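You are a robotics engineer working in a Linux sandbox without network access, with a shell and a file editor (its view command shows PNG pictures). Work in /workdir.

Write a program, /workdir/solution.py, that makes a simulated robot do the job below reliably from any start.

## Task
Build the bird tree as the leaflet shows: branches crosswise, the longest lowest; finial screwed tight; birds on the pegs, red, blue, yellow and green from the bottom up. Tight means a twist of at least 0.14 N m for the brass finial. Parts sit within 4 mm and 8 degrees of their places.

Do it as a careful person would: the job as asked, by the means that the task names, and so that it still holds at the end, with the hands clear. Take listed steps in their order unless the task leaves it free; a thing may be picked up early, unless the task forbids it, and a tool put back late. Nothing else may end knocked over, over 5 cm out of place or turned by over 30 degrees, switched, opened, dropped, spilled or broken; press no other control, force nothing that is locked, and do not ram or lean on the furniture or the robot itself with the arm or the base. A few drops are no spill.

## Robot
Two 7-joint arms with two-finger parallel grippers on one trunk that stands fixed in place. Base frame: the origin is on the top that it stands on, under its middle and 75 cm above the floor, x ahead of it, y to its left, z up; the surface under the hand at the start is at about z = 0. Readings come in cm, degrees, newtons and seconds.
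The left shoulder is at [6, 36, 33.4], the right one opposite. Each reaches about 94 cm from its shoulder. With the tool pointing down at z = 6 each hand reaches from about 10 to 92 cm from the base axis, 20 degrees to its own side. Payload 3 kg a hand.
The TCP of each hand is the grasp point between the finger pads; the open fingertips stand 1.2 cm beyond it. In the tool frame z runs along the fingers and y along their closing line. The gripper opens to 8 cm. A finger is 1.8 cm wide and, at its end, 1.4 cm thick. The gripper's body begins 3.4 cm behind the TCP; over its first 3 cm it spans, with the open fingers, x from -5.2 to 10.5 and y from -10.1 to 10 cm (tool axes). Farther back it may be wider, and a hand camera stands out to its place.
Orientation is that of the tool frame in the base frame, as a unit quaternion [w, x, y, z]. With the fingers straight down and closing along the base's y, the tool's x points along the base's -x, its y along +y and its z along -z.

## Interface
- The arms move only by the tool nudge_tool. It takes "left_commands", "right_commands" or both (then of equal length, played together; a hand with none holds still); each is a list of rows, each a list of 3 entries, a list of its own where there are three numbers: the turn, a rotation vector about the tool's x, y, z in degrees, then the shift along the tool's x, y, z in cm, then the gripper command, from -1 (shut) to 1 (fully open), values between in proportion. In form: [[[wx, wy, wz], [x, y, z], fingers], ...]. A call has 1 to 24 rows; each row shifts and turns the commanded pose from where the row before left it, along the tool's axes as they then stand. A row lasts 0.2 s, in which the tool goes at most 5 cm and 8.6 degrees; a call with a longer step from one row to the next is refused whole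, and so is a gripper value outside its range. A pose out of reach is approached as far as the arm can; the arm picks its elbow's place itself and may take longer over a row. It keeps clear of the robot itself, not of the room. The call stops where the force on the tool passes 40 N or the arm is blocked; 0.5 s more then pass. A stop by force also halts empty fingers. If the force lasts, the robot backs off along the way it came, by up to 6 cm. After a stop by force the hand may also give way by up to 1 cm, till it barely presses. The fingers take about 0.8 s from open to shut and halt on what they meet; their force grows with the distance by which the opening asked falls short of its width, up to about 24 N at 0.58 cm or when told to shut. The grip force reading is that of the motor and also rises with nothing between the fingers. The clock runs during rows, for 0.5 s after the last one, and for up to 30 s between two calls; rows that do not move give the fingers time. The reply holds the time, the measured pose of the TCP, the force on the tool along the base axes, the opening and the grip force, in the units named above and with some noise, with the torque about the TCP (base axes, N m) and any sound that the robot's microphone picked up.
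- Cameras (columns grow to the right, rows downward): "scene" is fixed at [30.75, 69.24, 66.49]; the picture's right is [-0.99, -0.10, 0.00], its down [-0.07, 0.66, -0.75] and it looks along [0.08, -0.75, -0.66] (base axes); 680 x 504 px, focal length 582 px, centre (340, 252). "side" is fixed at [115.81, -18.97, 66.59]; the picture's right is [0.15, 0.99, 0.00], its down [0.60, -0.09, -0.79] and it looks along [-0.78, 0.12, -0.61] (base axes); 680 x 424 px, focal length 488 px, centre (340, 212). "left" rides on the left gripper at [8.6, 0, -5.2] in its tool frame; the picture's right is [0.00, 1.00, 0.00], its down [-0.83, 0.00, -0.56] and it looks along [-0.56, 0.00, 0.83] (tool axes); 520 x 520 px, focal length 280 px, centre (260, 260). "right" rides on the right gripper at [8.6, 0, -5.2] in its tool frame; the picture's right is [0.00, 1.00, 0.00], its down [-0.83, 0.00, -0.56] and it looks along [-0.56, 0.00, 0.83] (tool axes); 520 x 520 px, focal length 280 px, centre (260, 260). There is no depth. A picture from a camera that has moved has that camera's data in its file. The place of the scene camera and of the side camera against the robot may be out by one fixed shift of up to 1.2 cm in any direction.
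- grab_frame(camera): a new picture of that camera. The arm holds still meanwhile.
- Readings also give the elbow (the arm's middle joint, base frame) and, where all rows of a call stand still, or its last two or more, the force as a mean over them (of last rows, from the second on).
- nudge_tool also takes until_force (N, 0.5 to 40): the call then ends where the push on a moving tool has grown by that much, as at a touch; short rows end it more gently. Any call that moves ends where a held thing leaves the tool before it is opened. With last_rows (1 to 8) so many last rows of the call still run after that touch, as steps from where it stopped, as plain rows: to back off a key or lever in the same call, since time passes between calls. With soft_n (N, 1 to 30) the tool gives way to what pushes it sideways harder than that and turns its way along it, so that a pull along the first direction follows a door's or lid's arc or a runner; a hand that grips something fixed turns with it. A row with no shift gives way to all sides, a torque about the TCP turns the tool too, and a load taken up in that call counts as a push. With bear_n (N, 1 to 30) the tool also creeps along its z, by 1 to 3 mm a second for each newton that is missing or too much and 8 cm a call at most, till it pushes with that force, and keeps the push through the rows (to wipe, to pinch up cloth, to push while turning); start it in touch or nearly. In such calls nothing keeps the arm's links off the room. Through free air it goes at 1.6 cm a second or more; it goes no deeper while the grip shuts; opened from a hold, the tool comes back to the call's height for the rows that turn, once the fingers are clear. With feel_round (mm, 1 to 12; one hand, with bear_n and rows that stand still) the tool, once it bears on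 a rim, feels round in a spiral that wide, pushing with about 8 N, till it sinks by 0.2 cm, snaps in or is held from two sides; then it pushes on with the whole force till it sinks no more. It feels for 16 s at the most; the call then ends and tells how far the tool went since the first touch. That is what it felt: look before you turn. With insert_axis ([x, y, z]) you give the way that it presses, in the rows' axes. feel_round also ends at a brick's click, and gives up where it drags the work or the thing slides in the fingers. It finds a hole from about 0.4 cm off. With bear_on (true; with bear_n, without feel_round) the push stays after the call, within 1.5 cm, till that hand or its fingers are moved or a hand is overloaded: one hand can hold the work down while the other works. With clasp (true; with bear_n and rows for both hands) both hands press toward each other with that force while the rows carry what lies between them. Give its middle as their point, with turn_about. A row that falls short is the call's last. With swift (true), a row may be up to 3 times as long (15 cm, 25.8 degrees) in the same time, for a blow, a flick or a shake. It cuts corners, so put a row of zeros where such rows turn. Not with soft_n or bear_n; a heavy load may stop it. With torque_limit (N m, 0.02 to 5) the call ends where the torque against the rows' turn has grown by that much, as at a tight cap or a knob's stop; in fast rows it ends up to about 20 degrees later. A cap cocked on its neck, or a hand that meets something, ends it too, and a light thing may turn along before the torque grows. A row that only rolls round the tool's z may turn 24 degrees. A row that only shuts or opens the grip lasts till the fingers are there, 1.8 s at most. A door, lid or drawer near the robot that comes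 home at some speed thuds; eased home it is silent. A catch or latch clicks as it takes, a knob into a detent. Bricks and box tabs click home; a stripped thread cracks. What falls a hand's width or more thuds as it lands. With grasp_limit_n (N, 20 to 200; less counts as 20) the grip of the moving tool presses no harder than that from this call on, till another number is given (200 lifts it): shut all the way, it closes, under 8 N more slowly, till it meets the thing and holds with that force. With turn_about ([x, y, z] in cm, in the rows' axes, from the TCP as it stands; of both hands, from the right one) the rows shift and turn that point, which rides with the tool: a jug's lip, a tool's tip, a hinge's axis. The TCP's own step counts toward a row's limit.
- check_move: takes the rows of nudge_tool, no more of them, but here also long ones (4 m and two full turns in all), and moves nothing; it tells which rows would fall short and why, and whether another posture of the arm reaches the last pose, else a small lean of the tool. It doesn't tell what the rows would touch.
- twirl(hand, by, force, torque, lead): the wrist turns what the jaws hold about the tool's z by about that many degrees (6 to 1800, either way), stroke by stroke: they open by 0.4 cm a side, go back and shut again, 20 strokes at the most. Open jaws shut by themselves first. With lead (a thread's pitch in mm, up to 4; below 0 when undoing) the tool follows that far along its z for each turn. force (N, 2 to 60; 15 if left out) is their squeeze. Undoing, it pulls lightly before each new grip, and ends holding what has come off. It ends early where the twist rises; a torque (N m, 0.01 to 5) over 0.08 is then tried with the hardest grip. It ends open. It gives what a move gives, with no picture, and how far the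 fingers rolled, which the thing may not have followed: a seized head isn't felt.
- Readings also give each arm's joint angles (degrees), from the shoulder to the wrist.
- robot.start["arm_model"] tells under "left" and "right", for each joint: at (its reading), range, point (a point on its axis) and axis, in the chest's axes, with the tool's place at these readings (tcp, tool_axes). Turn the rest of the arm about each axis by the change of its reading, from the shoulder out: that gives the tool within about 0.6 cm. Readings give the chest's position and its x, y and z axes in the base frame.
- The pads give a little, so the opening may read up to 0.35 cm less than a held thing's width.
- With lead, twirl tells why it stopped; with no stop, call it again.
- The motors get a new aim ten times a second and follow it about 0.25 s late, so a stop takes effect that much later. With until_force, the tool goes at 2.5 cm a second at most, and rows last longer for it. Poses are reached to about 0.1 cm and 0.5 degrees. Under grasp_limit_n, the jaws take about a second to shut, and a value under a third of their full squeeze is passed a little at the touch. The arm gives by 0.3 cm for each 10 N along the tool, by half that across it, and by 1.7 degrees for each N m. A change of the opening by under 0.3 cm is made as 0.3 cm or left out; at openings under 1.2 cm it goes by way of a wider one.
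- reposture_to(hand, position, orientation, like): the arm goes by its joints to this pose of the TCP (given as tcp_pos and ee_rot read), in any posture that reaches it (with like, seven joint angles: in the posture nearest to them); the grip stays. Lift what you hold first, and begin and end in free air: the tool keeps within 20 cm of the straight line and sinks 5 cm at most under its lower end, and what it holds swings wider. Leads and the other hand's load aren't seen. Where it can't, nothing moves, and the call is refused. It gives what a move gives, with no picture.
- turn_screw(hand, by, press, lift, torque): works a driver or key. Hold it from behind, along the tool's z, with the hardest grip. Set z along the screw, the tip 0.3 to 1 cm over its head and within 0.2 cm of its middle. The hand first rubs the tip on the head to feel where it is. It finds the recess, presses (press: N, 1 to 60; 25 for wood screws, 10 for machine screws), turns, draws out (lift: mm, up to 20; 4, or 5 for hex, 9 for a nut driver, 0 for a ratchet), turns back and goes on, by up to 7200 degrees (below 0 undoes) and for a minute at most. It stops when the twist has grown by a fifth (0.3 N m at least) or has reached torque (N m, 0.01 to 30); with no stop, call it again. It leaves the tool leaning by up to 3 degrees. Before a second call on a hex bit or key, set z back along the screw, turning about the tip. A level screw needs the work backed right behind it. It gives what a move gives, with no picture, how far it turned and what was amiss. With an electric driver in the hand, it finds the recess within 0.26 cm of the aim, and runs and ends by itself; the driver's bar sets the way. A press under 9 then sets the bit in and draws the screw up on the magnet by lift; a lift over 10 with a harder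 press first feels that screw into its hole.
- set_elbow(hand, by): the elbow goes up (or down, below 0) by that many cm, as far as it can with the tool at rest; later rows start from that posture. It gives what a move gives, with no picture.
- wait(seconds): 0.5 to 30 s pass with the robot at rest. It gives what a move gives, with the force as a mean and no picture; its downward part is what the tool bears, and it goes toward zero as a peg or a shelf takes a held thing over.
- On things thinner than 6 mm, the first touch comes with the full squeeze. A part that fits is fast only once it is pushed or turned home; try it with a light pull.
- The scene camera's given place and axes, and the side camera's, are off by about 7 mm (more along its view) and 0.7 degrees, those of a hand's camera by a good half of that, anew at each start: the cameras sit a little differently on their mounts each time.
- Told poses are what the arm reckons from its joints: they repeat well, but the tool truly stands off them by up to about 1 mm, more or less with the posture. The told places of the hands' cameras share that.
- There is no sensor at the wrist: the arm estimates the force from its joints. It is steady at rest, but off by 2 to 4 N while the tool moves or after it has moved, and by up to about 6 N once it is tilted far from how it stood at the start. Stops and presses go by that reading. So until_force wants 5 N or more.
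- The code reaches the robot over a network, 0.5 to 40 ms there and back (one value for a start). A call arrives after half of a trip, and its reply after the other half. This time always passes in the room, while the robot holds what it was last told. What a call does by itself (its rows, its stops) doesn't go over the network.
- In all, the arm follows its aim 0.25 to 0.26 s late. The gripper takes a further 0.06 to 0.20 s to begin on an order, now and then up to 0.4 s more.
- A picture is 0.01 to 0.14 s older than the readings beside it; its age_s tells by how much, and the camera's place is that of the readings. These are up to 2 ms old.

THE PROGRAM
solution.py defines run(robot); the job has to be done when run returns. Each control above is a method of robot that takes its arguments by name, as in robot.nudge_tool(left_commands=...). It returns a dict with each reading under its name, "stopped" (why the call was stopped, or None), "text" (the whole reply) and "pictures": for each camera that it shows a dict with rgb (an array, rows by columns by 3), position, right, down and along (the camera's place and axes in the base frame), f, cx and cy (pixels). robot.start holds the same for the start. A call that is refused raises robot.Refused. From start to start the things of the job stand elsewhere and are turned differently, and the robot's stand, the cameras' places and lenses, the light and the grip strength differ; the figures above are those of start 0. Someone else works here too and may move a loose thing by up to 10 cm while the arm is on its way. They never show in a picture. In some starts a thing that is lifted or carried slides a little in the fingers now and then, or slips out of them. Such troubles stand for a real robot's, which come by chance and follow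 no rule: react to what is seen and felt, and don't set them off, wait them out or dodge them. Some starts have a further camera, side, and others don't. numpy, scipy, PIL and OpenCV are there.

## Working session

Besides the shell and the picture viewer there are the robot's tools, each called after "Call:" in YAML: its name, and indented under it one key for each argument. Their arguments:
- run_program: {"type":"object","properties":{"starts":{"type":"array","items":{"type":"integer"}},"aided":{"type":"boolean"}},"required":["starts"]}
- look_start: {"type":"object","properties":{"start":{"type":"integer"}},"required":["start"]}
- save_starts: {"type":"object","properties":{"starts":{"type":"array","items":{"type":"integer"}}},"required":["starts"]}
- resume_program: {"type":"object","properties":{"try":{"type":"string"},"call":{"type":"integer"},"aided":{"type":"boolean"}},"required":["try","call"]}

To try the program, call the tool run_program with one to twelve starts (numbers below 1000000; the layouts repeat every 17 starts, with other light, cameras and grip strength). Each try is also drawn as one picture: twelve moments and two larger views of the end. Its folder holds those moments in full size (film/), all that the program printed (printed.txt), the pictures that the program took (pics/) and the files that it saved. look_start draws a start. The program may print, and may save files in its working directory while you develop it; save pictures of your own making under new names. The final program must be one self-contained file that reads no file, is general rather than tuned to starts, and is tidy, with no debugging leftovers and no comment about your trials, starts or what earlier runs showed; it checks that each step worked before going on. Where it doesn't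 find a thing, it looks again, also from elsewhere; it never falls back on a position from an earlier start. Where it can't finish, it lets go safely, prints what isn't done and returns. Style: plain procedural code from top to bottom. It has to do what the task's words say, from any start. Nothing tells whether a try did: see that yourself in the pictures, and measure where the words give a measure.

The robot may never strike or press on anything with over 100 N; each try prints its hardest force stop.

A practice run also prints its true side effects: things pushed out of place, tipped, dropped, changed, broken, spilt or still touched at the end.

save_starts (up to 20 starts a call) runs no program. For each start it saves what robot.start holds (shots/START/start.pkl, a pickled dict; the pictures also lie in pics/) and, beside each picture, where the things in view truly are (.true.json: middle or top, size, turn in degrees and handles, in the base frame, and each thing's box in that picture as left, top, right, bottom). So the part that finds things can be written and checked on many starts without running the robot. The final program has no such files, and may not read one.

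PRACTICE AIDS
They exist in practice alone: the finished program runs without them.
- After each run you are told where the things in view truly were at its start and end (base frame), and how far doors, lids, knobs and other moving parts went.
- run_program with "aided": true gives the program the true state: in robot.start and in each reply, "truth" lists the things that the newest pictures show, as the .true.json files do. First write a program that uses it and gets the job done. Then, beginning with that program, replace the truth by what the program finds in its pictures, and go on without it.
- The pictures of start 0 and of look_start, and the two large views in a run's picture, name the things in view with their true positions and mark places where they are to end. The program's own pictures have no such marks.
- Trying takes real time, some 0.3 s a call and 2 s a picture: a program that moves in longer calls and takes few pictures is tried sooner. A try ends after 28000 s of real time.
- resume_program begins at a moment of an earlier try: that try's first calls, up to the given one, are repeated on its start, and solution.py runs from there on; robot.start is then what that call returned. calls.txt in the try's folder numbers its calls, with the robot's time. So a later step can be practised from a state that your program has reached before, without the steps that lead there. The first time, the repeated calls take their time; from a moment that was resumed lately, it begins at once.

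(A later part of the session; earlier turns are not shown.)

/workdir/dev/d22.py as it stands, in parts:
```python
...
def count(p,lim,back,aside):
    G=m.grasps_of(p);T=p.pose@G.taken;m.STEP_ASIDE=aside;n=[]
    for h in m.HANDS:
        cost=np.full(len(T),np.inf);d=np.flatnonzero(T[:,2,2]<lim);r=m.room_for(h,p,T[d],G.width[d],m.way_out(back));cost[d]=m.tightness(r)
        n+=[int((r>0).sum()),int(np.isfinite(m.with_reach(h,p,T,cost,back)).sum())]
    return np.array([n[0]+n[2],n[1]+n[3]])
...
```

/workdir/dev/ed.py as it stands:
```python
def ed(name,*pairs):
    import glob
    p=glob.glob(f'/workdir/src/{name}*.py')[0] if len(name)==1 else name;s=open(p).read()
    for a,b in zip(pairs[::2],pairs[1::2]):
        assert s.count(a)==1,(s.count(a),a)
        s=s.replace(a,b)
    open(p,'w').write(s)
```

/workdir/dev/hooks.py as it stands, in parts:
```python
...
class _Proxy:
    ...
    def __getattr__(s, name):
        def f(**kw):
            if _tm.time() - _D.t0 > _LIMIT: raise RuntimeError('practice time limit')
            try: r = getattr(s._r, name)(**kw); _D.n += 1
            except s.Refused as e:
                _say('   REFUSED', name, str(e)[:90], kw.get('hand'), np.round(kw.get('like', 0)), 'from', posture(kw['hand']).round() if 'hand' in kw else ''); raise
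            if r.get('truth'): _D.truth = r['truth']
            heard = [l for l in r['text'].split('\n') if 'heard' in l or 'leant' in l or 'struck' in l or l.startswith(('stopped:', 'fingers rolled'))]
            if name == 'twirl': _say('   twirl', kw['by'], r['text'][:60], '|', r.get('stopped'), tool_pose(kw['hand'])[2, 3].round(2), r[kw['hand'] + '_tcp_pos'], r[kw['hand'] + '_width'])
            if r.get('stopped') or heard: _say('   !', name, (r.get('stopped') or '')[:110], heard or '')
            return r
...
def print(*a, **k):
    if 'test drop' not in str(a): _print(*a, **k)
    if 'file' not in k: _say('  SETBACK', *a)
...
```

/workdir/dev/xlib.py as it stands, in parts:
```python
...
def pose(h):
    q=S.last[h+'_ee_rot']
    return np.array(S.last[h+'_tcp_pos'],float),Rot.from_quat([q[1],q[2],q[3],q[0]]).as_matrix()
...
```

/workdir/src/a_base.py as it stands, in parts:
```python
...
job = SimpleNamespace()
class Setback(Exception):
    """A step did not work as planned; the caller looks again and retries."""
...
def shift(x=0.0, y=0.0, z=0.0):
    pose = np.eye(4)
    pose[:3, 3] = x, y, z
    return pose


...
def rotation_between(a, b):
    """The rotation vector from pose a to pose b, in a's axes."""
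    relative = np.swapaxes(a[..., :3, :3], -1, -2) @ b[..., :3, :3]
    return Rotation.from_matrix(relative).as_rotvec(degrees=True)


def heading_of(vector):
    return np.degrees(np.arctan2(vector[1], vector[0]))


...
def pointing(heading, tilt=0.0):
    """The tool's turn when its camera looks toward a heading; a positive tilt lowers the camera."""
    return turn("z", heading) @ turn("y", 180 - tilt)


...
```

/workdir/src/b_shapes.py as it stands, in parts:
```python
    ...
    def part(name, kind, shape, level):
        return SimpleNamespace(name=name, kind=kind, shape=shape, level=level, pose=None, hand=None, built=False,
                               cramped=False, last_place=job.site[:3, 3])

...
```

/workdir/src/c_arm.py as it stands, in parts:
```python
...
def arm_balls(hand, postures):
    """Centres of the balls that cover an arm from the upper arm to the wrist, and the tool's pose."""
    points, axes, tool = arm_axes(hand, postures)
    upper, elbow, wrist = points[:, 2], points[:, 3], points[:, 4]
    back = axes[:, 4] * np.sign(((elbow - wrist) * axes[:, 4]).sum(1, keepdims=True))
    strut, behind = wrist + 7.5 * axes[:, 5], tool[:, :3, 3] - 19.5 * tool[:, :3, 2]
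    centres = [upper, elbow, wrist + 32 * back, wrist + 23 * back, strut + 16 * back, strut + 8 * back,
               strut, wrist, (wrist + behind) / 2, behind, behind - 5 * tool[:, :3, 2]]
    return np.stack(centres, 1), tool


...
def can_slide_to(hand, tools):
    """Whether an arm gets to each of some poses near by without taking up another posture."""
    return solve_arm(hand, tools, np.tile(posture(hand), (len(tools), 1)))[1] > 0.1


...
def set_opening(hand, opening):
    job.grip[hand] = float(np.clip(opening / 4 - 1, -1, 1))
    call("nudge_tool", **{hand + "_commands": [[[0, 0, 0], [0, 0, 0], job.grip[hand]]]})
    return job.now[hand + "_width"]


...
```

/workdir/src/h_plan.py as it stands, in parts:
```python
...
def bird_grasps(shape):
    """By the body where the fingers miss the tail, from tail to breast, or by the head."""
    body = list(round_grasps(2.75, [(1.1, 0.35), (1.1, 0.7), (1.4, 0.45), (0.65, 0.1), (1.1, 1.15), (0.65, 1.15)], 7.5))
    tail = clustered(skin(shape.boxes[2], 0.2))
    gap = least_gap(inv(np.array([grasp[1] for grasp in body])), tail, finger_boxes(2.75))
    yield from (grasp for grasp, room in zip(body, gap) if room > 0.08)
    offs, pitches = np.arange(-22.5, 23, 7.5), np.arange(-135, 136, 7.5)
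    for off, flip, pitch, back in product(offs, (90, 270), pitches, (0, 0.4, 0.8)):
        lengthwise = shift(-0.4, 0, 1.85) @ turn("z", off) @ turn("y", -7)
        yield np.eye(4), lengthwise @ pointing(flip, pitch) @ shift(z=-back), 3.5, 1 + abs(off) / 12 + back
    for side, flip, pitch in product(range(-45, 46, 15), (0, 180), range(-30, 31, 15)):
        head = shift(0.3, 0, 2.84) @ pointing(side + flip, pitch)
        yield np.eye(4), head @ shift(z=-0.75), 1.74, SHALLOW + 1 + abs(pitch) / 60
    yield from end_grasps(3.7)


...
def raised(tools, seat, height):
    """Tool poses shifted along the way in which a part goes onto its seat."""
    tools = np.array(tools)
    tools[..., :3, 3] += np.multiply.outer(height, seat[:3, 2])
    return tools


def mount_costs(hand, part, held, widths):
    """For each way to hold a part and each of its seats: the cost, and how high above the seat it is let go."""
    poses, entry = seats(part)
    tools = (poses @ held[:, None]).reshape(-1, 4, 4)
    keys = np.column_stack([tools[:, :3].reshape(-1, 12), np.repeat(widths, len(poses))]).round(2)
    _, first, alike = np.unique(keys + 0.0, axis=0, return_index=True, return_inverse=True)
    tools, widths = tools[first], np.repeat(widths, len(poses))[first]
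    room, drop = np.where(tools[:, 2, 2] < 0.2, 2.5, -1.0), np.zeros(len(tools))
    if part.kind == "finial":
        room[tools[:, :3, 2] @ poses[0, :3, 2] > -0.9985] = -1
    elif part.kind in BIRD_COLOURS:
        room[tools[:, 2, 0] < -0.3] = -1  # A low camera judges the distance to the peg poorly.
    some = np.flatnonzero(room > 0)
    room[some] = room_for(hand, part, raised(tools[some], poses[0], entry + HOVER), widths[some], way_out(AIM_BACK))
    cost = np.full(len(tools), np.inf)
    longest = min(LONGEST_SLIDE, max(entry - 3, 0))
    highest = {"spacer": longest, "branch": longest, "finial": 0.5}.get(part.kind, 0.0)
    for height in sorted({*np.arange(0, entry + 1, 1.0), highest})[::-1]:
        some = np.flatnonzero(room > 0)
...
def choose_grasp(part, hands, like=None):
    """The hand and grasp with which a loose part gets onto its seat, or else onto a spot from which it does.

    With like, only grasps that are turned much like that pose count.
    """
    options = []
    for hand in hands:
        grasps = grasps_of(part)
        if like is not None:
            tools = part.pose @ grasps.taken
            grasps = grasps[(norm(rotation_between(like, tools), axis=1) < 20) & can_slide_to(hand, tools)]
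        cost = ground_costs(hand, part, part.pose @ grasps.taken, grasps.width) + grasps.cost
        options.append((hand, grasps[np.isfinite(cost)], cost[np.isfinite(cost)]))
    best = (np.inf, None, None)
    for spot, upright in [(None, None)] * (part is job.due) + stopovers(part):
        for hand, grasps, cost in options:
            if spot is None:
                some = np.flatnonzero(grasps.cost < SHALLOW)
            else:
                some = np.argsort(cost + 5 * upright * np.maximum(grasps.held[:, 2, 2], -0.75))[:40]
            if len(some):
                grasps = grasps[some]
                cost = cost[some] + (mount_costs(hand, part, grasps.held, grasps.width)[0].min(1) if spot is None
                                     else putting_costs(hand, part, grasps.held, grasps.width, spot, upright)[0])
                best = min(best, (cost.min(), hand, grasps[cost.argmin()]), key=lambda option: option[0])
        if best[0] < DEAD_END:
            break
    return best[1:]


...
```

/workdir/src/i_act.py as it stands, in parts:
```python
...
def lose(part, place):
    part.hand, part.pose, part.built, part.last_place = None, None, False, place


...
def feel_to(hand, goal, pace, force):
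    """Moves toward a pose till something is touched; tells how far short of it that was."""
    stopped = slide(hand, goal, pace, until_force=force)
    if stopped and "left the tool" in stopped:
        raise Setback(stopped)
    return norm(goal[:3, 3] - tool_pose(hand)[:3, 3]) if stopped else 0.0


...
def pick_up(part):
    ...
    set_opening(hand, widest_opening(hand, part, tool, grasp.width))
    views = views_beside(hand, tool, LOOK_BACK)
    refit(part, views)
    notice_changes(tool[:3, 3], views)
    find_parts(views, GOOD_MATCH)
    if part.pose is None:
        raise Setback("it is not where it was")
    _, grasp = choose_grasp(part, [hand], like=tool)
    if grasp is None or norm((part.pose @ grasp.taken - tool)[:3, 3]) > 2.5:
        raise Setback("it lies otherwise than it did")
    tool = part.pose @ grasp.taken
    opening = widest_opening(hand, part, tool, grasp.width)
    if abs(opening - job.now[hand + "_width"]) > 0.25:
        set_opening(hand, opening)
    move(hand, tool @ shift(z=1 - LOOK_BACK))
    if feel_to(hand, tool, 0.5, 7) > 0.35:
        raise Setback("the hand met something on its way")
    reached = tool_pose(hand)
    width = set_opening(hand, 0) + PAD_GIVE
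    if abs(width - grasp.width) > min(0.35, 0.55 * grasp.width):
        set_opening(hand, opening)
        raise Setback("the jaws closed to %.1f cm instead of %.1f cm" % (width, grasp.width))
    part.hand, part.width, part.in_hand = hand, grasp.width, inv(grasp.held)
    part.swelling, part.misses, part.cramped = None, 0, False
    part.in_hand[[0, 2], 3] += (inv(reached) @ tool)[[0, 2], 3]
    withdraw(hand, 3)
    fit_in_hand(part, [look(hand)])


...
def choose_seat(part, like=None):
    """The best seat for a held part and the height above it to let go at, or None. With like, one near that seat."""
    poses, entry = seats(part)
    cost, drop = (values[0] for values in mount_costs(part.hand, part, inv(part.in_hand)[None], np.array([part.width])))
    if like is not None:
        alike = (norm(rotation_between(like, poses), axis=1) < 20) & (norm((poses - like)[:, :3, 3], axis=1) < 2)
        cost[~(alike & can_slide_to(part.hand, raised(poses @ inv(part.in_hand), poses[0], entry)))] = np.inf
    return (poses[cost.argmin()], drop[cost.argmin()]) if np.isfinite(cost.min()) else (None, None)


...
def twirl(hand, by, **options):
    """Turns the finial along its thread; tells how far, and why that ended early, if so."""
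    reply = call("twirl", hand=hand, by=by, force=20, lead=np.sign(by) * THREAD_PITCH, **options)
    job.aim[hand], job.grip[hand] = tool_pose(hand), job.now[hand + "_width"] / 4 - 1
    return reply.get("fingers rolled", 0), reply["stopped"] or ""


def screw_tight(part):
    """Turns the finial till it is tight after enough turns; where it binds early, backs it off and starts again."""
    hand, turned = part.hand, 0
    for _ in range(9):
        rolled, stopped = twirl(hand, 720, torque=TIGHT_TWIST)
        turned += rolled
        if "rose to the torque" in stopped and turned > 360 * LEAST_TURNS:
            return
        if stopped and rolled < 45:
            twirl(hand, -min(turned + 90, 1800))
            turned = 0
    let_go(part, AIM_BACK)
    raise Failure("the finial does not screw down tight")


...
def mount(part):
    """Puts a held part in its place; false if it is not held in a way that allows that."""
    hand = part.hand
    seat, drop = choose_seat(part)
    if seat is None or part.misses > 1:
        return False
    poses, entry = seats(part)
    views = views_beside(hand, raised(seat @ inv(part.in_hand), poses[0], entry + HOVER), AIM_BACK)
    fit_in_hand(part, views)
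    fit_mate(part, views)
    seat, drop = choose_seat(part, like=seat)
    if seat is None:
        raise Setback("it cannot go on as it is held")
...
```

```bash
cd /workdir/dev && python - <<'E'
import glob,re
for f in sorted(glob.glob('../runs/0[12][0-9]_*/log.txt')):
    L=open(f).read().split('\n'); g=None; lean=''
    for i,l in enumerate(L):
        if '===' in l: lean=l.split('lean')[-1][:4]
        if ' grasp ' in l and ' w' in l: g=l
        if g and 'w3.5' in g and ('in hand' in l or 'jaws closed' in l):
            nxt=[x for x in L[i+1:i+25] if 'SETBACK' in x or '===' in x or 'put_down' in x][:1]
            print(f[8:19],lean,re.sub(r'\[\d+s\]','',g.split('grasp')[1]),'->','FAIL '+l[-24:-18] if 'jaws' in l else l.split('in hand')[1][:60], '|', nxt[0].split(']')[1][:22] if nxt else ''); g=None
        elif 'in hand' in l: g=None
E
```

```text
014_start1/  0 r  left w3.5 g1.4 c3.8 (5.3 24.9 3.4 h-150 t-7 r7)   ->  q0.80 w3.31 d[-0.02  0.02 -0.03] r[-0.49  0.83  0.31] err[0 |  === first green bird 
015_start17  0 r  right w3.5 g1.4 c3.5 (10.8 -18.4 3.4 h-164 t-30 r7)   ->  q0.79 w3.31 d[ 0.    0.05 -0.01] r[ 0.88  0.39 -0.05] err[- |  === second yellow bir
015_start17 [110  right w3.5 g1.4 c3.5 (9.4 11.8 3.4 h-174 t-38 r-7)   ->  q0.72 w3.32 d[-0.02  0.01 -0.04] r[-0.55 -0.14 -0.37] err[  |  === first green bird 
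015_start19  94   left w3.5 g3.0 c13.0 (18.2 32.3 1.9 h3 t20 r0) stand  ->  q0.75 w3.31 d[-0.    0.03  0.  ] r[0.99 1.43 0.99] err[ 0.0 |    put_down
015_start19  0 r  right w3.5 g1.4 c3.2 (-2.6 36.4 3.4 h-45 t-22 r-7)   ->  q0.68 w3.34 d[ 0.03 -0.05  0.04] r[ 0.04 -0.14 -0.63] err[  |  === second yellow bir
015_start19  0 r  right w3.5 g1.4 c4.4 (16.8 13.4 2.2 h163 t15 r-7)   ->  q0.72 w3.31 d[ 0.03 -0.05  0.03] r[-0.32  0.68  0.43] err[  |  === first green bird 
015_start19  0 r  right w3.5 g1.6 c6.5 (-14.9 25.2 1.9 h-172 t-7 r7) stand  ->  q0.67 w3.36 d[0.02 0.06 0.05] r[-0.28  0.51  1.19] err[ 0.0 |    put_down
015_start20  0 r  right w3.5 g3.7 c8.1 (17.2 21.3 2.6 h-31 t-22 r7)   ->  q0.75 w3.3 d[ 0.01  0.07 -0.  ] r[-0.47 -0.42 -1.19] err[ 0 |    SETBACK second red 
015_start20  93   left w3.5 g2.4 c12.2 (-17.5 23.1 1.9 h-165 t-2 r-8) lay  ->  q0.69 w3.33 d[-0.01  0.03 -0.  ] r[-1.15  1.07 -0.76] err[- |    put_down
015_start20  93   left w3.5 g1.8 c5.3 (-4.4 22.1 3.5 h167 t2 r14)   ->  q0.70 w3.3 d[0.06 0.06 0.11] r[-0.4   0.8  -0.12] err[-0.15 |  === second green bird
015_start21  0 r  right w3.5 g2.4 c5.4 (-2.1 16.2 3.8 h-133 t-22 r-7)   ->  q0.67 w3.36 d[-0.01 -0.03 -0.02] r[ 0.01 -0.55  0.18] err[0 |  === first blue bird [
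015_start21  0 r  right w3.5 g1.4 c3.9 (-10.5 17.5 3.4 h133 t-22 r7)   ->  q0.64 w3.32 d[0.03 0.04 0.05] r[-0.4  -0.14  0.39] err[0.03 |  === second yellow bir
015_start21  0 r  right w3.5 g1.0 c3.5 (5.4 38.1 3.0 h-100 t0 r-7)   ->  q0.72 w3.32 d[ 0.04 -0.04  0.07] r[-0.31  0.71 -0.94] err[  |  === first green bird 
015_start24  0 r  right w3.5 g3.3 c6.0 (17.0 23.8 2.2 h107 t-22 r-7)   ->  q0.62 w3.31 d[ 0.01 -0.08  0.01] r[-0.49  0.02 -0.12] err[- |  === first blue bird [
015_start24  0 r  left w3.5 g1.8 c5.3 (-15.9 21.5 2.6 h168 t7 r7)   ->  q0.74 w3.34 d[-0.05  0.04 -0.07] r[ 0.09  0.96 -0.44] err[- |  === first green bird 
015_start27  0 r  right w3.5 g1.8 c4.1 (9.8 16.0 3.8 h155 t-22 r-7)   ->  q0.67 w3.38 d[0.01 0.03 0.02] r[ 0.04 -0.38  0.11] err[-0.1 |  === second red bird [
015_start27  106  left w3.5 g2.0 c10.5 (17.8 27.0 1.8 h15 t5 r5) lay  ->  q0.61 w3.31 d[-0.05  0.08  0.34] r[1.02 1.74 1.71] err[ 0.1 |    put_down
015_start27  106  right w3.5 g3.0 c6.8 (-9.1 18.6 2.9 h72 t18 r-1)   ->  q0.59 w3.31 d[-0.   0.1 -0. ] r[1.46 1.53 1.81] err[ 0.12 - |  === second yellow bir
016_start22  0 r  right w3.5 g2.6 c5.9 (-15.3 26.3 2.2 h177 t-22 r7)   ->  q0.69 w3.28 d[ 0.01  0.07 -0.01] r[ 0.09 -0.66 -0.5 ]  |  === second red bird [
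016_start22  0 r  left w3.5 g1.0 c3.5 (-3.9 42.9 3.1 h132 t-38 r-7)   ->  q0.75 w3.36 d[ 0.01 -0.05  0.03] r[-0.44  0.32 -0.54]  |  === second yellow bir
016_start22  0 r  left w3.5 g1.0 c3.8 (10.6 15.2 3.1 h158 t0 r7)   ->  q0.69 w3.3 d[-0.01  0.05 -0.03] r[-0.22  0.33  0.63]  |  === first green bird 
016_start25  0 r  right w3.5 g3.7 c6.3 (-16.3 26.6 2.5 h-74 t-38 r-7)   ->  q0.71 w3.27 d[-0.01 -0.06 -0.03] r[ 0.28 -0.32 -1.  ]  |  === second red bird [
016_start25  0 r  left w3.5 g1.0 c3.7 (-8.8 20.4 3.0 h41 t0 r7)   ->  q0.71 w3.33 d[-0.02  0.03 -0.04] r[0.1  0.33 0.93]  |  === first green bird 
016_start26  0 r  right w3.5 g3.0 c5.8 (-9.0 14.0 3.8 h-100 t-22 r-7)   ->  q0.69 w3.38 d[-0.    0.02 -0.02] r[-0.24 -0.46  0.6 ]  |  === second red bird [
016_start26  0 r  right w3.5 g3.7 c7.6 (-2.1 42.7 3.8 h165 t-22 r7)   ->  q0.74 w3.31 d[-0.03  0.11 -0.07] r[ 1.49 -0.94 -0.27]  |    SETBACK second red 
016_start26  0 r  right w3.5 g1.4 c3.8 (16.9 39.2 2.2 h10 t-30 r-7)   ->  q0.85 w3.37 d[0.   0.04 0.  ] r[-0.48  0.28 -0.1 ]  |  === second yellow bir
016_start26  0 r  left w3.5 g1.0 c3.6 (-8.7 20.4 3.0 h41 t0 r7)   ->  q0.68 w3.35 d[-0.03  0.09 -0.06] r[0.48 0.2  0.5 ]  |  === first green bird 
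016_start26  93   left w3.5 g2.4 c9.9 (-18.5 26.9 2.3 h177 t-19 r-8) lay  ->  q0.71 w3.29 d[0.02 0.07 0.04] r[-0.36  0.    0.68]  |    put_down
016_start26  93   right w3.5 g1.8 c5.2 (-4.4 22.0 3.5 h147 t2 r-15)   ->  q0.66 w3.28 d[0.06 0.08 0.06] r[0.7  1.68 0.89]  |  === second green bird
016_start26  0 r  right w3.5 g2.0 c6.8 (15.5 2.3 2.2 h-3 t23 r-7) stand  ->  q0.70 w3.35 d[-0.03  0.   -0.03] r[-0.17  0.49 -0.37]  |    put_down
016_start28  0 r  right w3.5 g2.4 c5.0 (-8.8 14.2 3.6 h-108 t-45 r-7)   ->  q0.64 w3.33 d[ 0.   -0.04 -0.02] r[ 1.23  0.05 -0.18]  |  === first blue bird [
016_start28  0 r  right w3.5 g1.4 c4.0 (-9.5 42.4 3.4 h112 t-30 r-7)   ->  q0.67 w3.34 d[-0.    0.   -0.01] r[-0.97  0.42 -0.88]  |  === second yellow bir
016_start28  0 r  left w3.5 g1.4 c3.8 (10.4 18.4 3.4 h24 t-7 r7)   ->  q0.73 w3.32 d[-0.03  0.05 -0.02] r[0.52 0.6  0.33]  |  === first green bird 
016_start29  0 r  right w3.5 g1.0 c3.8 (-4.4 43.5 3.0 h127 t-30 r-7)   ->  q0.67 w3.33 d[-0.02 -0.05 -0.05] r[-1.61  0.61 -0.11]  |  === second red bird [
016_start29  0 r  right w3.5 g1.4 c4.2 (-3.4 22.6 3.4 h-25 t-30 r7)   ->  q0.70 w3.3 d[ 0.01  0.03 -0.01] r[ 0.37  0.32 -0.3 ]  |  === first blue bird [
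016_start29  0 r  left w3.5 g3.3 c8.5 (16.5 18.1 2.2 h78 t0 r-7) stand  ->  q0.72 w3.26 d[-0.   -0.02  0.01] r[-0.51  0.76 -0.75]  |    put_down
016_start29  107  left w3.5 g2.4 c9.2 (17.4 16.1 1.9 h-169 t-3 r-7) lay  ->  q0.65 w3.3 d[-0.02 -0.02 -0.03] r[-0.32  0.55  0.18]  |    put_down
016_start29  107  right w3.5 g2.4 c5.0 (5.1 25.6 3.3 h-48 t19 r6)   ->  q0.68 w3.26 d[0.13 0.04 0.19] r[1.49 0.93 0.56]  |  === second yellow bir
016_start30  0 r  right w3.5 g2.0 c5.8 (-0.6 25.1 3.4 h-18 t-22 r7)   ->  q0.65 w3.33 d[-0.02  0.07 -0.06] r[ 1.13 -0.6   0.81]  |    SETBACK second red 
016_start30  0 r  right w3.5 g1.4 c6.8 (-2.8 39.1 3.4 h-82 t23 r7) stand  ->  q0.77 w3.35 d[-0.02  0.05 -0.04] r[ 0.39  0.58 -0.7 ]  |    put_down
016_start30  0 r  right w3.5 g1.4 c3.4 (-3.2 32.6 3.4 h160 t-30 r7)   ->  q0.78 w3.31 d[ 0.01  0.04 -0.01] r[1.56 0.21 0.44]  |  === second yellow bir
016_start30  0 r  right w3.5 g1.4 c3.8 (15.6 17.3 2.2 h153 t-22 r-7)   ->  q0.66 w3.34 d[ 0.01 -0.01 -0.01] r[-0.63 -0.55  0.4 ]  |  === first green bird 
016_start30  93   right w3.5 g2.4 c10.3 (-16.6 15.4 2.2 h176 t-27 r-8) lay  ->  q0.66 w3.29 d[0.04 0.06 0.06] r[-0.29  0.26  0.74]  |    put_down
016_start30  93   right w3.5 g1.8 c4.8 (10.3 -17.7 3.5 h86 t3 r-15)   ->  q0.59 w3.31 d[0.1  0.07 0.14] r[-0.03  0.96 -0.65]  |  === second green bird
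016_start32  0 r  right w3.5 g1.4 c3.8 (-19.2 24.7 2.2 h-106 t-30 r7)   ->  q0.75 w3.33 d[-0.01  0.05 -0.04] r[ 0.42  0.32 -0.21]  |  === second red bird [
016_start32  0 r  right w3.5 g1.4 c5.9 (15.3 7.5 2.2 h-170 t-15 r7) stand  ->  q0.72 w3.31 d[-0.03  0.05 -0.06] r[0.2  0.69 1.1 ]  |    put_down
016_start32  0 r  left w3.5 g1.4 c4.4 (-5.2 20.0 3.4 h-177 t7 r7)   ->  q0.68 w3.31 d[-0.06  0.03 -0.1 ] r[ 0.45  0.88 -0.37]  |  === first green bird 
016_start33  93   right w3.5 g2.4 c4.8 (18.1 3.9 2.3 h-21 t10 r8)   ->  q0.71 w3.28 d[ 0.09 -0.05  0.13] r[ 0.57  0.03 -0.5 ]  |  === second red bird [
016_start33  0 r  right w3.5 g3.3 c6.1 (14.8 30.5 2.2 h1 t-38 r-7)   ->  q0.76 w3.28 d[-0.   -0.06 -0.01] r[-0.19  0.01 -0.23]  |  === second blue bird 
016_start33  25   left w3.5 g2.4 c5.5 (-5.8 17.2 3.3 h60 t28 r-7)   ->  q0.61 w3.28 d[ 0.11 -0.02  0.32] r[-2.77  0.88 -1.12]  |  === second yellow bir
016_start33  0 r  right w3.5 g1.8 c5.4 (-9.2 19.4 3.8 h180 t7 r-7)   ->  q0.72 w3.33 d[ 0.01 -0.03 -0.01] r[ 0.12  0.24 -0.36]  |  === first green bird 
016_start34  0 r  right w3.5 g2.6 c5.6 (-8.9 13.9 3.4 h-100 t-30 r-7)   ->  q0.69 w3.31 d[ 0.01 -0.04 -0.03] r[ 0.52 -0.56  0.55]  |  === first blue bird [
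016_start34  0 r  right w3.5 g1.4 c3.5 (10.7 -18.4 3.4 h-165 t-30 r7)   ->  q0.71 w3.31 d[-0.03  0.07 -0.06] r[ 0.97  0.39 -0.26]  |  === second yellow bir
016_start34  0 r  right w3.5 g1.4 c3.5 (5.3 16.7 3.4 h-174 t-30 r-7)   ->  q0.66 w3.33 d[-0.02  0.01 -0.04] r[-0.04 -0.06  0.7 ]  |  === first green bird 
016_start34  0 r  right w3.5 g1.4 c4.4 (-0.5 14.1 3.3 h-151 t-45 r-7)   ->  q0.68 w3.31 d[ 0.    0.01 -0.01] r[-0.18  0.29  0.11]  |  === second green bird
019_start37  0 r  right w3.5 g2.4 c9.1 (2.0 15.0 3.4 h-116 t-26 r8) lay  ->  q0.71 w3.24 d[ 0.07 -0.02  0.12] r[ 0.97  0.09 -0.55] err[- |    put_down
019_start37  0 r  right w3.5 g2.0 c4.3 (-5.3 25.1 3.1 h-139 t4 r7)   ->  q0.65 w3.29 d[ 0.06 -0.03  0.11] r[ 0.11  1.21 -1.  ] err[- |  === second red bird [
019_start37  0 r  right w3.5 g3.7 c8.4 (17.3 21.3 2.6 h-31 t-22 r7)   ->  q0.67 w3.27 d[ 0.01  0.07 -0.01] r[-0.56 -0.81 -0.27] err[- |    SETBACK Giving up: 
019_start38  0 r  right w3.5 g3.3 c5.7 (-2.2 16.1 3.4 h-118 t-30 r-7)   ->  q0.68 w3.25 d[-0.01 -0.04 -0.03] r[-1.03  0.03  0.21] err[0 |  === first blue bird [
019_start39  0 r  right w3.5 g1.4 c3.7 (-15.2 26.4 2.2 h-167 t-38 r7)   ->  q0.76 w3.33 d[-0.01  0.02 -0.03] r[ 0.15 -0.07  0.55] err[0 |    SETBACK second red 
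019_start48  0 r  right w3.5 g1.4 c3.1 (-6.7 16.3 3.4 h-95 t-30 r-7)   ->  q0.68 w3.35 d[-0.01 -0.02 -0.02] r[-0.3  -0.21  0.36] err[  |  === first blue bird [
020_start53  93   right w3.5 g2.4 (5.7 18.6 3.3 h-48 t-35 r-7)  ->  q0.67 w3.27 d[ 0.05 -0.05  0.09] r[-1.37  0.38  0.92]  |    SETBACK first red b
020_start55  0 r  right w3.5 g3.3 (-2.2 16.1 3.4 h-118 t-30 r-7)  ->  q0.70 w3.29 d[ 0.   -0.08 -0.03] r[-0.39  0.15  0.45]  |  === first blue bird [
020_start55  0 r  right w3.5 g1.4 (-10.5 17.5 3.4 h133 t-22 r7)  ->  q0.69 w3.31 d[-0.01  0.   -0.02] r[0.31 0.54 0.01]  |  === second yellow bir
020_start55  0 r  right w3.5 g1.0 (5.4 38.1 3.0 h-99 t0 r-7)  ->  q0.74 w3.37 d[-0.06 -0.1  -0.13] r[ 0.69  0.85 -0.17]  |  === first green bird 
020_start58  0 r  right w3.5 g3.3 (17.0 23.8 2.2 h107 t-22 r-7)  ->  q0.63 w3.3 d[ 0.   -0.07 -0.  ] r[-0.27  0.04  0.79]  |  === first blue bird [
020_start58  0 r  right w3.5 g1.4 (-15.6 21.4 2.2 h167 t-30 r7)  ->  q0.80 w3.33 d[-0.01  0.02 -0.03] r[ 0.81  0.35 -0.55]  |  === second yellow bir
020_start58  0 r  right w3.5 g1.4 (5.0 28.7 3.4 h-119 t-15 r-7)  ->  q0.72 w3.33 d[-0.01 -0.03 -0.02] r[-0.13  0.24  0.  ]  |  === first green bird 
020_start59  0 r  right w3.5 g3.7 (-16.2 26.6 2.5 h-74 t-38 r-7)  ->  q0.72 w3.32 d[ 0.05 -0.06  0.06] r[-0.12 -0.22 -0.98]  |  === second red bird [
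020_start59  0 r  right w3.5 g1.4 (-8.7 20.4 3.4 h-139 t-15 r-7)  ->  q0.71 w3.32 d[-0.01 -0.02 -0.01] r[-0.25  0.26 -0.16]  |  === second yellow bir
020_start59  0 r  left w3.5 g1.0 (10.6 39.3 3.0 h112 t0 r7)  ->  q0.62 w3.34 d[-0.01  0.04 -0.03] r[0.12 0.19 0.05]  |  === first green bird 
020_start65  0 r  right w3.5 g1.4 (-6.7 16.3 3.4 h-94 t-30 r-7)  ->  q0.72 w3.36 d[ 0.    0.01 -0.  ] r[-0.91  0.29  0.8 ]  |  === second red bird [
020_start65  0 r  left w3.5 g2.0 (18.4 19.6 2.2 h-82 t-7 r7)  ->  q0.75 w3.32 d[-0.03  0.06 -0.04] r[0.04 0.11 1.28]  |  === first green bird 
020_start67  92   right w3.5 g2.4 (18.2 3.8 2.3 h-21 t11 r8)  ->  q0.60 w3.25 d[ 0.09 -0.01  0.12] r[ 0.34  0.7  -0.96]  |  === second red bird [
020_start67  0 r  left w3.5 g2.2 (15.2 30.6 1.8 h173 t0 r7)  -> FAIL 2.9 cm |    put_down
020_start67  0 r  left w3.5 g3.0 (15.4 30.3 2.6 h172 t-22 r7)  ->  q0.76 w3.33 d[-0.03  0.04 -0.04] r[ 0.32  0.06 -0.66]  |    put_down
020_start67  24   right w3.5 g1.8 (-3.6 29.8 3.5 h-3 t3 r15)  ->  q0.62 w3.27 d[ 0.11 -0.01  0.17] r[-0.31  1.31  0.78]  |  === second yellow bir
020_start68  0 r  left w3.5 g3.3 (-8.9 13.9 3.4 h-92 t-30 r-7)  ->  q0.66 w3.27 d[ 0.01 -0.06 -0.01] r[-1.32  0.18  0.75]  |  === first blue bird [
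020_start68  0 r  right w3.5 g1.4 (5.2 16.6 3.4 h-174 t-30 r-7)  ->  q0.68 w3.35 d[ 0.    0.01 -0.01] r[-1.16  0.53  0.47]  |  === second yellow bir
020_start68  0 r  right w3.5 g1.4 (10.8 -18.4 3.4 h-165 t-30 r7)  ->  q0.70 w3.3 d[ 0.    0.03 -0.01] r[1.03 0.11 0.33]  |  === first green bird 
020_start81  0 r  right w3.5 g3.0 (-0.8 25.1 3.8 h5 t-22 r7)  ->  q0.66 w3.35 d[-0.01  0.07 -0.02] r[-0.13  0.28 -0.82]  |  === first blue bird [
020_start81  0 r  right w3.5 g1.4 (-2.8 39.1 3.4 h-82 t23 r7)  ->  q0.77 w3.32 d[-0.01  0.05 -0.01] r[ 0.34  0.93 -0.05]  |    put_down
020_start81  0 r  right w3.5 g1.4 (-3.3 32.5 3.4 h160 t-30 r7)  ->  q0.77 w3.32 d[-0.    0.04 -0.02] r[ 1.06  0.88 -0.15]  |  === second yellow bir
020_start81  0 r  right w3.5 g1.4 (15.6 17.3 2.2 h153 t-22 r-7)  ->  q0.68 w3.32 d[-0.   -0.   -0.01] r[-0.7  -0.12  0.68]  |  === first green bird 
020_start81  93   right w3.5 g2.4 (-16.6 15.4 2.2 h176 t-27 r-8)  ->  q0.64 w3.25 d[0.04 0.04 0.07] r[-0.93 -0.3   0.55]  |    put_down
020_start81  93   right w3.5 g1.8 (10.4 -17.5 3.5 h86 t3 r-15)  ->  q0.59 w3.29 d[0.06 0.04 0.08] r[-0.24  0.99  0.64]  |  === second green bird
022_start59  0 r  right w3.5 g3.7 (-16.2 26.6 2.5 h-74 t-38 r-7)  ->  q0.72 w3.32 d[ 0.01 -0.06  0.01] r[ 0.27  0.1  -0.57] err[- |    SETBACK X first red
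022_start59  0 r  right w3.5 g1.4 (-8.7 20.4 3.4 h-139 t-15 r-7)  ->  q0.72 w3.3 d[-0.02 -0.03 -0.03] r[ 0.31  0.55 -0.  ] err[-0 |    SETBACK X first yel
022_start59  0 r  left w3.5 g1.0 (10.6 39.2 3.0 h112 t0 r7)  ->  q0.63 w3.34 d[-0.01  0.04 -0.03] r[ 0.77  0.03 -0.12] err[  |    SETBACK X second ye
022_start59  0 r  right w3.5 g3.0 (16.9 -8.5 1.8 h137 t-33 r-1)  ->  q0.73 w3.3 d[-0.    0.07 -0.01] r[-0.16  0.24  0.04] err[-0 |    put_down
022_start59  0 r  right w3.5 g2.0 (-0.6 38.0 3.1 h137 t5 r7)  ->  q0.57 w3.3 d[0.12 0.01 0.23] r[1.48 0.88 1.47] err[-0.25  0 |    SETBACK X second ye
023_start69  0 r  left w3.5 g1.4 (5.3 24.7 3.4 h-150 t15 r7)  ->  q0.76 w3.29 d[-0.08  0.03 -0.11] r[-0.32  0.55 -0.26]  |  === first green bird 
023_start71  0 r  right w3.5 g1.4 (6.9 22.0 3.4 h-147 t-15 r7)  ->  q0.70 w3.31 d[-0.03  0.04 -0.04] r[0.19 0.52 0.29]  |  === second yellow bir
023_start71  0 r  right w3.5 g1.0 (4.8 34.2 3.0 h-150 t0 r-7)  ->  q0.72 w3.36 d[-0.03 -0.05 -0.05] r[ 0.48  0.33 -0.64]  |  === first green bird 
023_start71  92   left w3.5 g1.8 (-17.6 23.1 2.2 h-165 t-1 r-15)  ->  q0.67 w3.24 d[ 0.1  -0.03  0.19] r[-1.28  0.63 -1.38]  |    put_down
023_start71  92   right w3.5 g2.0 (-4.1 22.3 3.1 h167 t3 r7)  ->  q0.55 w3.29 d[ 0.08 -0.03  0.14] r[-0.38  1.47 -0.76]  |  === second green bird
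023_start72  0 r  right w3.5 g3.3 (-2.3 16.1 3.4 h-118 t-30 r-7)  ->  q0.69 w3.25 d[-0.01 -0.08 -0.04] r[-0.47  0.14  0.6 ]  |  === first blue bird [
023_start72  0 r  right w3.5 g1.4 (-10.5 17.5 3.4 h132 t-22 r7)  ->  q0.67 w3.31 d[-0.    0.03 -0.02] r[0.12 0.24 0.17]  |  === second yellow bir
023_start72  0 r  right w3.5 g1.0 (5.4 38.1 3.0 h-100 t0 r-7)  -> FAIL 2.9 cm |  === first green bird 
023_start73  0 r  right w3.5 g1.4 (-9.4 17.2 3.3 h-120 t-45 r7)  ->  q0.77 w3.31 d[-0.01  0.02 -0.03] r[-0.2  -0.24  0.65]  |  === second red bird [
023_start73  0 r  left w3.5 g1.0 (-15.5 26.3 1.8 h13 t0 r-7)  -> FAIL 2.9 cm |    put_down
023_start73  0 r  left w3.5 g1.4 (-15.3 26.6 2.2 h-167 t-30 r7)  ->  q0.74 w3.31 d[0.01 0.05 0.01] r[ 0.77  0.51 -0.13]  |    put_down
023_start73  0 r  right w3.5 g1.0 (-4.0 42.9 3.0 h132 t-38 r-7)  ->  q0.73 w3.35 d[-0.01 -0.07 -0.03] r[-0.58 -0.04 -0.92]  |  === second yellow bir
023_start73  0 r  left w3.5 g1.0 (10.6 15.1 3.0 h158 t0 r7)  -> FAIL 2.9 cm |  === first green bird 
023_start73  0 r  right w3.5 g1.4 (10.8 14.9 3.4 h159 t-38 r7)  ->  q0.74 w3.31 d[0.01 0.01 0.01] r[ 0.41 -0.26  0.71]  |  === first green bird 
023_start74  0 r  right w3.5 g1.4 (8.9 13.2 3.4 h-177 t-22 r-7)  ->  q0.65 w3.35 d[-0.01 -0.03 -0.  ] r[-0.49  0.41  0.28]  |  === second red bird [
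023_start74  0 r  right w3.5 g1.4 (-10.2 21.8 3.4 h-111 t-15 r-7)  ->  q0.72 w3.31 d[-0.   -0.02  0.  ] r[-0.37  0.77 -0.25]  |  === second yellow bir
023_start74  0 r  right w3.5 g1.4 (-6.2 29.6 3.4 h-161 t-30 r7)  ->  q0.78 w3.35 d[-0.    0.04 -0.02] r[ 0.3   0.15 -0.36]  |  === first green bird 
023_start74  0 r  left w3.5 g1.8 (-16.3 27.2 2.6 h-178 t0 r7)  ->  q0.68 w3.35 d[-0.02  0.05 -0.04] r[-0.06  0.4   0.39]  |  === look over
023_start75  0 r  right w3.5 g3.3 (17.0 23.9 2.2 h107 t-22 r-7)  ->  q0.60 w3.26 d[-0.02 -0.07 -0.04] r[-0.4   0.2   0.21]  |  === first blue bird [
023_start75  0 r  right w3.5 g1.4 (5.0 28.7 3.4 h-119 t-15 r-7)  ->  q0.73 w3.3 d[ 0.01 -0.05 -0.01] r[ 0.05  0.02 -0.66]  |  === second yellow bir
023_start75  0 r  left w3.5 g1.0 (-15.8 21.6 1.9 h168 t-7 r7)  ->  q0.74 w3.34 d[-0.05  0.07 -0.1 ] r[0.13 0.98 0.24]  |  === first green bird 
023_start76  0 r  left w3.5 g1.0 (-8.6 20.3 3.0 h41 t0 r7)  -> FAIL 2.9 cm |    SETBACK second yell
023_start76  0 r  left w3.5 g2.9 (-8.9 20.5 3.0 h63 t0 r7)  -> FAIL 2.9 cm |    SETBACK second yell
023_start76  0 r  left w3.5 g1.0 (-9.4 20.7 3.0 h40 t0 r7)  -> FAIL 2.9 cm |  === first green bird 
023_start76  0 r  right w3.5 g2.0 (-9.8 21.0 3.4 h47 t-22 r7)  ->  q0.70 w3.3 d[-0.03  0.02 -0.04] r[ 0.61  0.47 -0.61]  |  === first green bird 
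023_start77  0 r  right w3.5 g3.7 (6.5 15.9 3.6 h167 t-45 r7)  ->  q0.68 w3.28 d[0.01 0.08 0.01] r[-0.28 -0.26  0.3 ]  |  === first yellow bird
023_start77  0 r  right w3.5 g1.4 (-8.7 20.5 3.4 h-139 t-22 r-7)  ->  q0.69 w3.33 d[0.01 0.01 0.02] r[-1.13  0.56 -0.19]  |  === second yellow bir
023_start77  0 r  left w3.5 g1.0 (17.1 39.2 1.8 h-170 t0 r7)  ->  q0.71 w3.33 d[-0.01  0.04 -0.02] r[0.22 0.08 0.16]  |  === first green bird 
023_start77  93   left w3.5 g1.8 (-18.7 26.9 2.3 h177 t-5 r-15)  ->  q0.72 w3.28 d[0.06 0.02 0.11] r[-0.5  -0.22 -0.01]  |    put_down
023_start77  93   right w3.5 g1.8 (-4.4 22.2 3.5 h148 t2 r-15)  ->  q0.65 w3.28 d[0.06 0.04 0.1 ] r[-0.27  0.53  0.45]  |  === second green bird
023_start77  0 r  right w3.5 g1.4 (15.5 2.3 2.2 h-11 t23 r-7)  ->  q0.69 w3.33 d[-0.02 -0.02 -0.02] r[0.05 1.   0.35]  |    put_down
023_start78  0 r  right w3.5 g1.8 (9.8 15.9 3.8 h155 t-22 r-7)  ->  q0.63 w3.36 d[-0.01 -0.01 -0.02] r[0.1  0.47 0.26]  |  === second red bird [
023_start78  0 r  right w3.5 g2.6 (-17.3 34.9 2.2 h-50 t-22 r7)  ->  q0.68 w3.31 d[-0.03  0.06 -0.04] r[0.63 0.49 0.13]  |  === first blue bird [
023_start78  106  left w3.5 g2.4 (17.9 27.1 2.1 h15 t12 r6)  ->  q0.66 w3.27 d[0.09 0.06 0.18] r[1.19 0.72 0.94]  |    put_down
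023_start78  106  right w3.5 g2.4 (-9.3 18.7 3.3 h75 t26 r6)  ->  q0.57 w3.27 d[-0.06  0.02  0.39] r[3.73 0.96 1.93]  |  === second yellow bir
023_start79  0 r  right w3.5 g2.0 (-8.8 14.0 3.3 h-107 t-52 r-7)  ->  q0.67 w3.3 d[ 0.02 -0.04 -0.  ] r[-0.07 -0.02  0.16]  |  === second red bird [
023_start79  0 r  left w3.5 g1.0 (-9.6 42.5 3.1 h-68 t-7 r7)  ->  q0.70 w3.37 d[-0.05  0.07 -0.07] r[0.06 0.47 1.32]  |  === first green bird 
023_start80  0 r  right w3.5 g1.0 (-4.2 43.5 3.0 h127 t-30 r-7)  ->  q0.62 w3.41 d[ 0.   -0.09 -0.02] r[0.83 0.04 1.58]  |  === second red bird [
023_start80  0 r  right w3.5 g1.8 (-3.3 22.7 3.8 h-25 t-22 r7)  ->  q0.66 w3.35 d[-0.    0.   -0.01] r[ 0.2  -0.59  0.2 ]  |  === first blue bird [
023_start80  0 r  left w3.5 g1.4 (15.2 20.9 2.2 h163 t0 r-7)  ->  q0.75 w3.32 d[-0.06 -0.02 -0.1 ] r[-0.27  0.5  -0.22]  |    put_down
023_start80  107  right w3.5 g3.7 (18.0 15.8 2.1 h8 t11 r-8)  -> FAIL 2.7 cm |  === second yellow bir
023_start80  107  right w3.5 g2.4 (17.8 16.3 1.9 h12 t6 r8)  ->  q0.66 w3.32 d[0.06 0.01 0.12] r[1.17 1.52 0.93]  |  === second yellow bir
```

```bash
cd /workdir/dev && cp -r ../src src_bak4 && grep -h "rose to the torque" ../runs/023_*/log.txt | grep -v "! twirl" | cut -c1-150 | head -4; PYTHONPATH=. python - <<'E'
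from ed import ed
ed('a','''def heading_of(vector):''','''def resembles(pose, others, distance):
    """Which of some poses lie within a distance of a pose and are turned much like it."""
    return (norm(rotation_between(pose, others), axis=1) < 20) & (norm((others - pose)[:, :3, 3], axis=1) < distance)


def heading_of(vector):''')
ed('c','''    """Centres of the balls that cover an arm from the upper arm to the wrist, and the tool's pose."""''',
'''    """Centres of the balls that cover an arm from the upper arm to the wrist, and the tool's pose.

    The arms mirror each other, so the strut of each forearm passes its wrist on the inner side.
    """''',
'''    strut, behind = wrist + 7.5 * axes[:, 5], tool[:, :3, 3] - 19.5 * tool[:, :3, 2]
''','''    strut = wrist + (-7.5 if hand == "left" else 7.5) * axes[:, 5]
    behind = tool[:, :3, 3] - 19.5 * tool[:, :3, 2]
''')
ed('h','''        yield np.eye(4), lengthwise @ pointing(flip, pitch) @ shift(z=-back), 3.5, 1 + abs(off) / 12 + back
''','''        if back or abs(pitch) > 25:  # Taken deep from straight above, the tail rides up off the pad.
            yield np.eye(4), lengthwise @ pointing(flip, pitch) @ shift(z=-back), 3.5, 1 + abs(off) / 12 + back
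''',
'''        room[tools[:, :3, 2] @ poses[0, :3, 2] > -0.9985] = -1
''','''        on_seat = inv(poses[0]) @ tools
        room[(on_seat[:, 2, 2] > -0.9985) | (on_seat[:, 2, 3] > 2)] = -1  # Twirling needs a deep, straight hold.
''',
'''    With like, only grasps that are turned much like that pose count.''','''    With like, only grasps that resemble that pose count.''',
'''grasps[(norm(rotation_between(like, tools), axis=1) < 20) & can_slide_to(hand, tools)]''','''grasps[resembles(like, tools, 2.5) & can_slide_to(hand, tools)]''')
ed('i','''    if grasp is None or norm((part.pose @ grasp.taken - tool)[:3, 3]) > 2.5:''','''    if grasp is None:''',
'''    part.swelling, part.misses, part.cramped = None, 0, False
''','''    part.swelling, part.misses, part.cramped, part.shallow = None, 0, False, grasp.cost >= SHALLOW
''',
'''        alike = (norm(rotation_between(like, poses), axis=1) < 20) & (norm((poses - like)[:, :3, 3], axis=1) < 2)
        cost[~(alike & can_slide_to(part.hand, raised(poses @ inv(part.in_hand), poses[0], entry)))] = np.inf
''','''        at_hand = can_slide_to(part.hand, raised(poses @ inv(part.in_hand), poses[0], entry))
        cost[~(at_hand & resembles(like, poses, 2))] = np.inf
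''',
'''    if seat is None or part.misses > 1:''','''    if seat is None or part.shallow or part.misses > 1:''',
'''    """Turns the finial till it is tight after enough turns; where it binds early, backs it off and starts again."""
    hand, turned = part.hand, 0
    for _ in range(9):
        rolled, stopped = twirl(hand, 720, torque=TIGHT_TWIST)
        turned += rolled
        if "rose to the torque" in stopped and turned > 360 * LEAST_TURNS:
            return
        if stopped and rolled < 45:
''','''    """Turns the finial till it is tight after enough turns.

    Where it binds early it is backed off and started again. Jaws that slide off it take it once more, a little deeper.
    """
    hand, tool, turned, slid_off = part.hand, job.aim[part.hand], 0, False
    for _ in range(9):
        rolled, stopped = twirl(hand, 720, torque=TIGHT_TWIST)
        turned += rolled
        if job.now[hand + "_width"] < part.width - 0.4:
            set_opening(hand, part.width + 1.2)
            if slid_off:
                lose(part, tool[:3, 3])
                raise Setback("it slipped out of the fingers")
            feel_to(hand, tool @ shift(z=0.4), 0.3, 5)
            slid_off = True
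        elif "rose to the torque" in stopped and turned > 360 * LEAST_TURNS:
            return
        elif stopped and rolled < 45:
''')
E
cat tp.py | head -50; grep -n "shallow\|cramped" hooks.py fake.py kin.py | cut -c1-120
```

```text
left_ee_rot: | the twist at the wrist rose to the torque asked for 22.91 [52.41, -16.9, 22.89] 3.78
left_ee_rot: | the twist at the wrist rose to the torque asked for 22.43 [52.57, -16.91, 22.41] 3.89
left_ee_rot: | the twist at the wrist rose to the torque asked for 22.6 [52.55, -17.06, 22.38] 3.78
left_ee_rot: | the twist at the wrist rose to the torque asked for 22.36 [52.42, -17.0, 22.36] 3.89
"plans every step offline on the surveyed layouts"
from tq import *
np.set_printoptions(precision=0)
def desc(T):
    T=inv(m.job.site)@T
    return f"(h{m.heading_of(np.cross(T[:3,1],[0,0,-1])):.0f} t{np.degrees(np.arctan2(-T[2,0],-T[2,2])):.0f} r{np.degrees(np.arcsin(T[2,1])):.0f} z{T[2,3]:.1f})"
quiet='-q' in sys.argv
for i in ([int(a) for a in sys.argv[1:] if a!='-q'] or range(17)):
    setup(i,0);J=m.job;t00=time.time();nd=0
    for p in J.parts:
        m.take_awkward_first(p);J.due=p;J.worked_out={};s=f"{i} {p.name[:12]:12} l{m.lean_of(p.pose):.0f} {(inv(J.site)@p.pose)[:2,3]}";t=time.time();bad=False
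        for k in range(5):
            q=m.next_to_take(p);s+=' CRAMPED'*p.cramped+' NEIGHBOUR'*(q is not p);h,g=m.choose_grasp(p,m.HANDS);p.cramped=False
            if h is None or k==4: s+=' NO PLAN';p.pose=m.seats(p)[0][0];bad=True;break
            p.hand=h;c=m.mount_costs(h,p,g.held[None],np.array([g.width]))[0].min();p.hand=None;spot=how=None if np.isfinite(c) else 1;s+=f" | {h[0]} c{c:.1f} w{g.width:.1f} g{g.cost:.1f} {desc(p.pose@g.taken)}";bad|=g.cost>=5 or (how is not None and m.lean_of(p.pose)>5) or (how is None and c>7)
            if spot is None:
                c,d=m.mount_costs(h,p,g.held[None],np.array([g.width]));k=c[0].argmin();p.pose=m.seats(p)[0][k]
                s+=f" -> {desc(p.pose@g.held)} drop {d[0,k]:.1f} mc{c[0,k]:.1f}"
                if p.kind=='stem': p.pose=m.seats(p)[0][0]
                break
            nd+=1;p.hand,p.in_hand,p.width=h,inv(g.held),g.width;T,how=m.choose_stopover(p);p.hand=None;P=T@inv(g.held)
            s+=f" -> DOWN {desc(T)} lean{m.lean_of(P):.0f}";p.pose=m.shift(*P[:2,3],1.2)@m.turn('z',m.heading_of(P[:,0])) if how else m.moved(P,(0,0,1.2-m.apply(P,p.shape.corners)[:,2].min()))
        p.built=True
        if bad or not quiet: print(s,f'[{time.time()-t:.0f}s]',flush=True)
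    print(i,'set-downs',nd,'time',round(time.time()-t00),flush=True)
hooks.py:74:    if r is not part or part.cramped: _say('  TIGHT', r.name, part.cramped)
hooks.py:149:                p.cramped = False
fake.py:68:    for p,k in zip(m.job.parts,m.kit()): p.shape=k.shape;p.swelling=getattr(p,'swelling',None);p.misses=getat
```

```bash
cd /workdir/dev && sed -i "s/                p.cramped = False/                p.cramped = False; p.shallow = getattr(p, 'shallow', False)/; s/r\['text'\]\[:60\], '|', //" hooks.py && sed -i "s/p.cramped=False/p.cramped=False;p.shallow=False/" fake.py && export OMP_NUM_THREADS=1 && (timeout 570 python tp.py -q 0 1 2 3 4 5 6 7 > tpA.txt 2>&1 & timeout 570 python tp.py -q 8 9 10 11 12 13 14 15 16 > tpB.txt 2>&1; wait); cut -c1-230 tpA.txt tpB.txt | grep -c . ; grep -h "set-downs\|NO PLAN\|Error" tpA.txt tpB.txt | cut -c1-200
```

```text
32
0 set-downs 2 time 64
1 set-downs 1 time 59
2 set-downs 5 time 76
3 set-downs 1 time 61
4 set-downs 1 time 59
5 set-downs 1 time 60
6 set-downs 2 time 68
7 set-downs 4 time 69
8 set-downs 3 time 74
9 set-downs 3 time 70
10 set-downs 2 time 60
11 set-downs 2 time 57
12 set-downs 1 time 64
13 set-downs 3 time 71
14 set-downs 3 time 79
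15 set-downs 1 time 54
```

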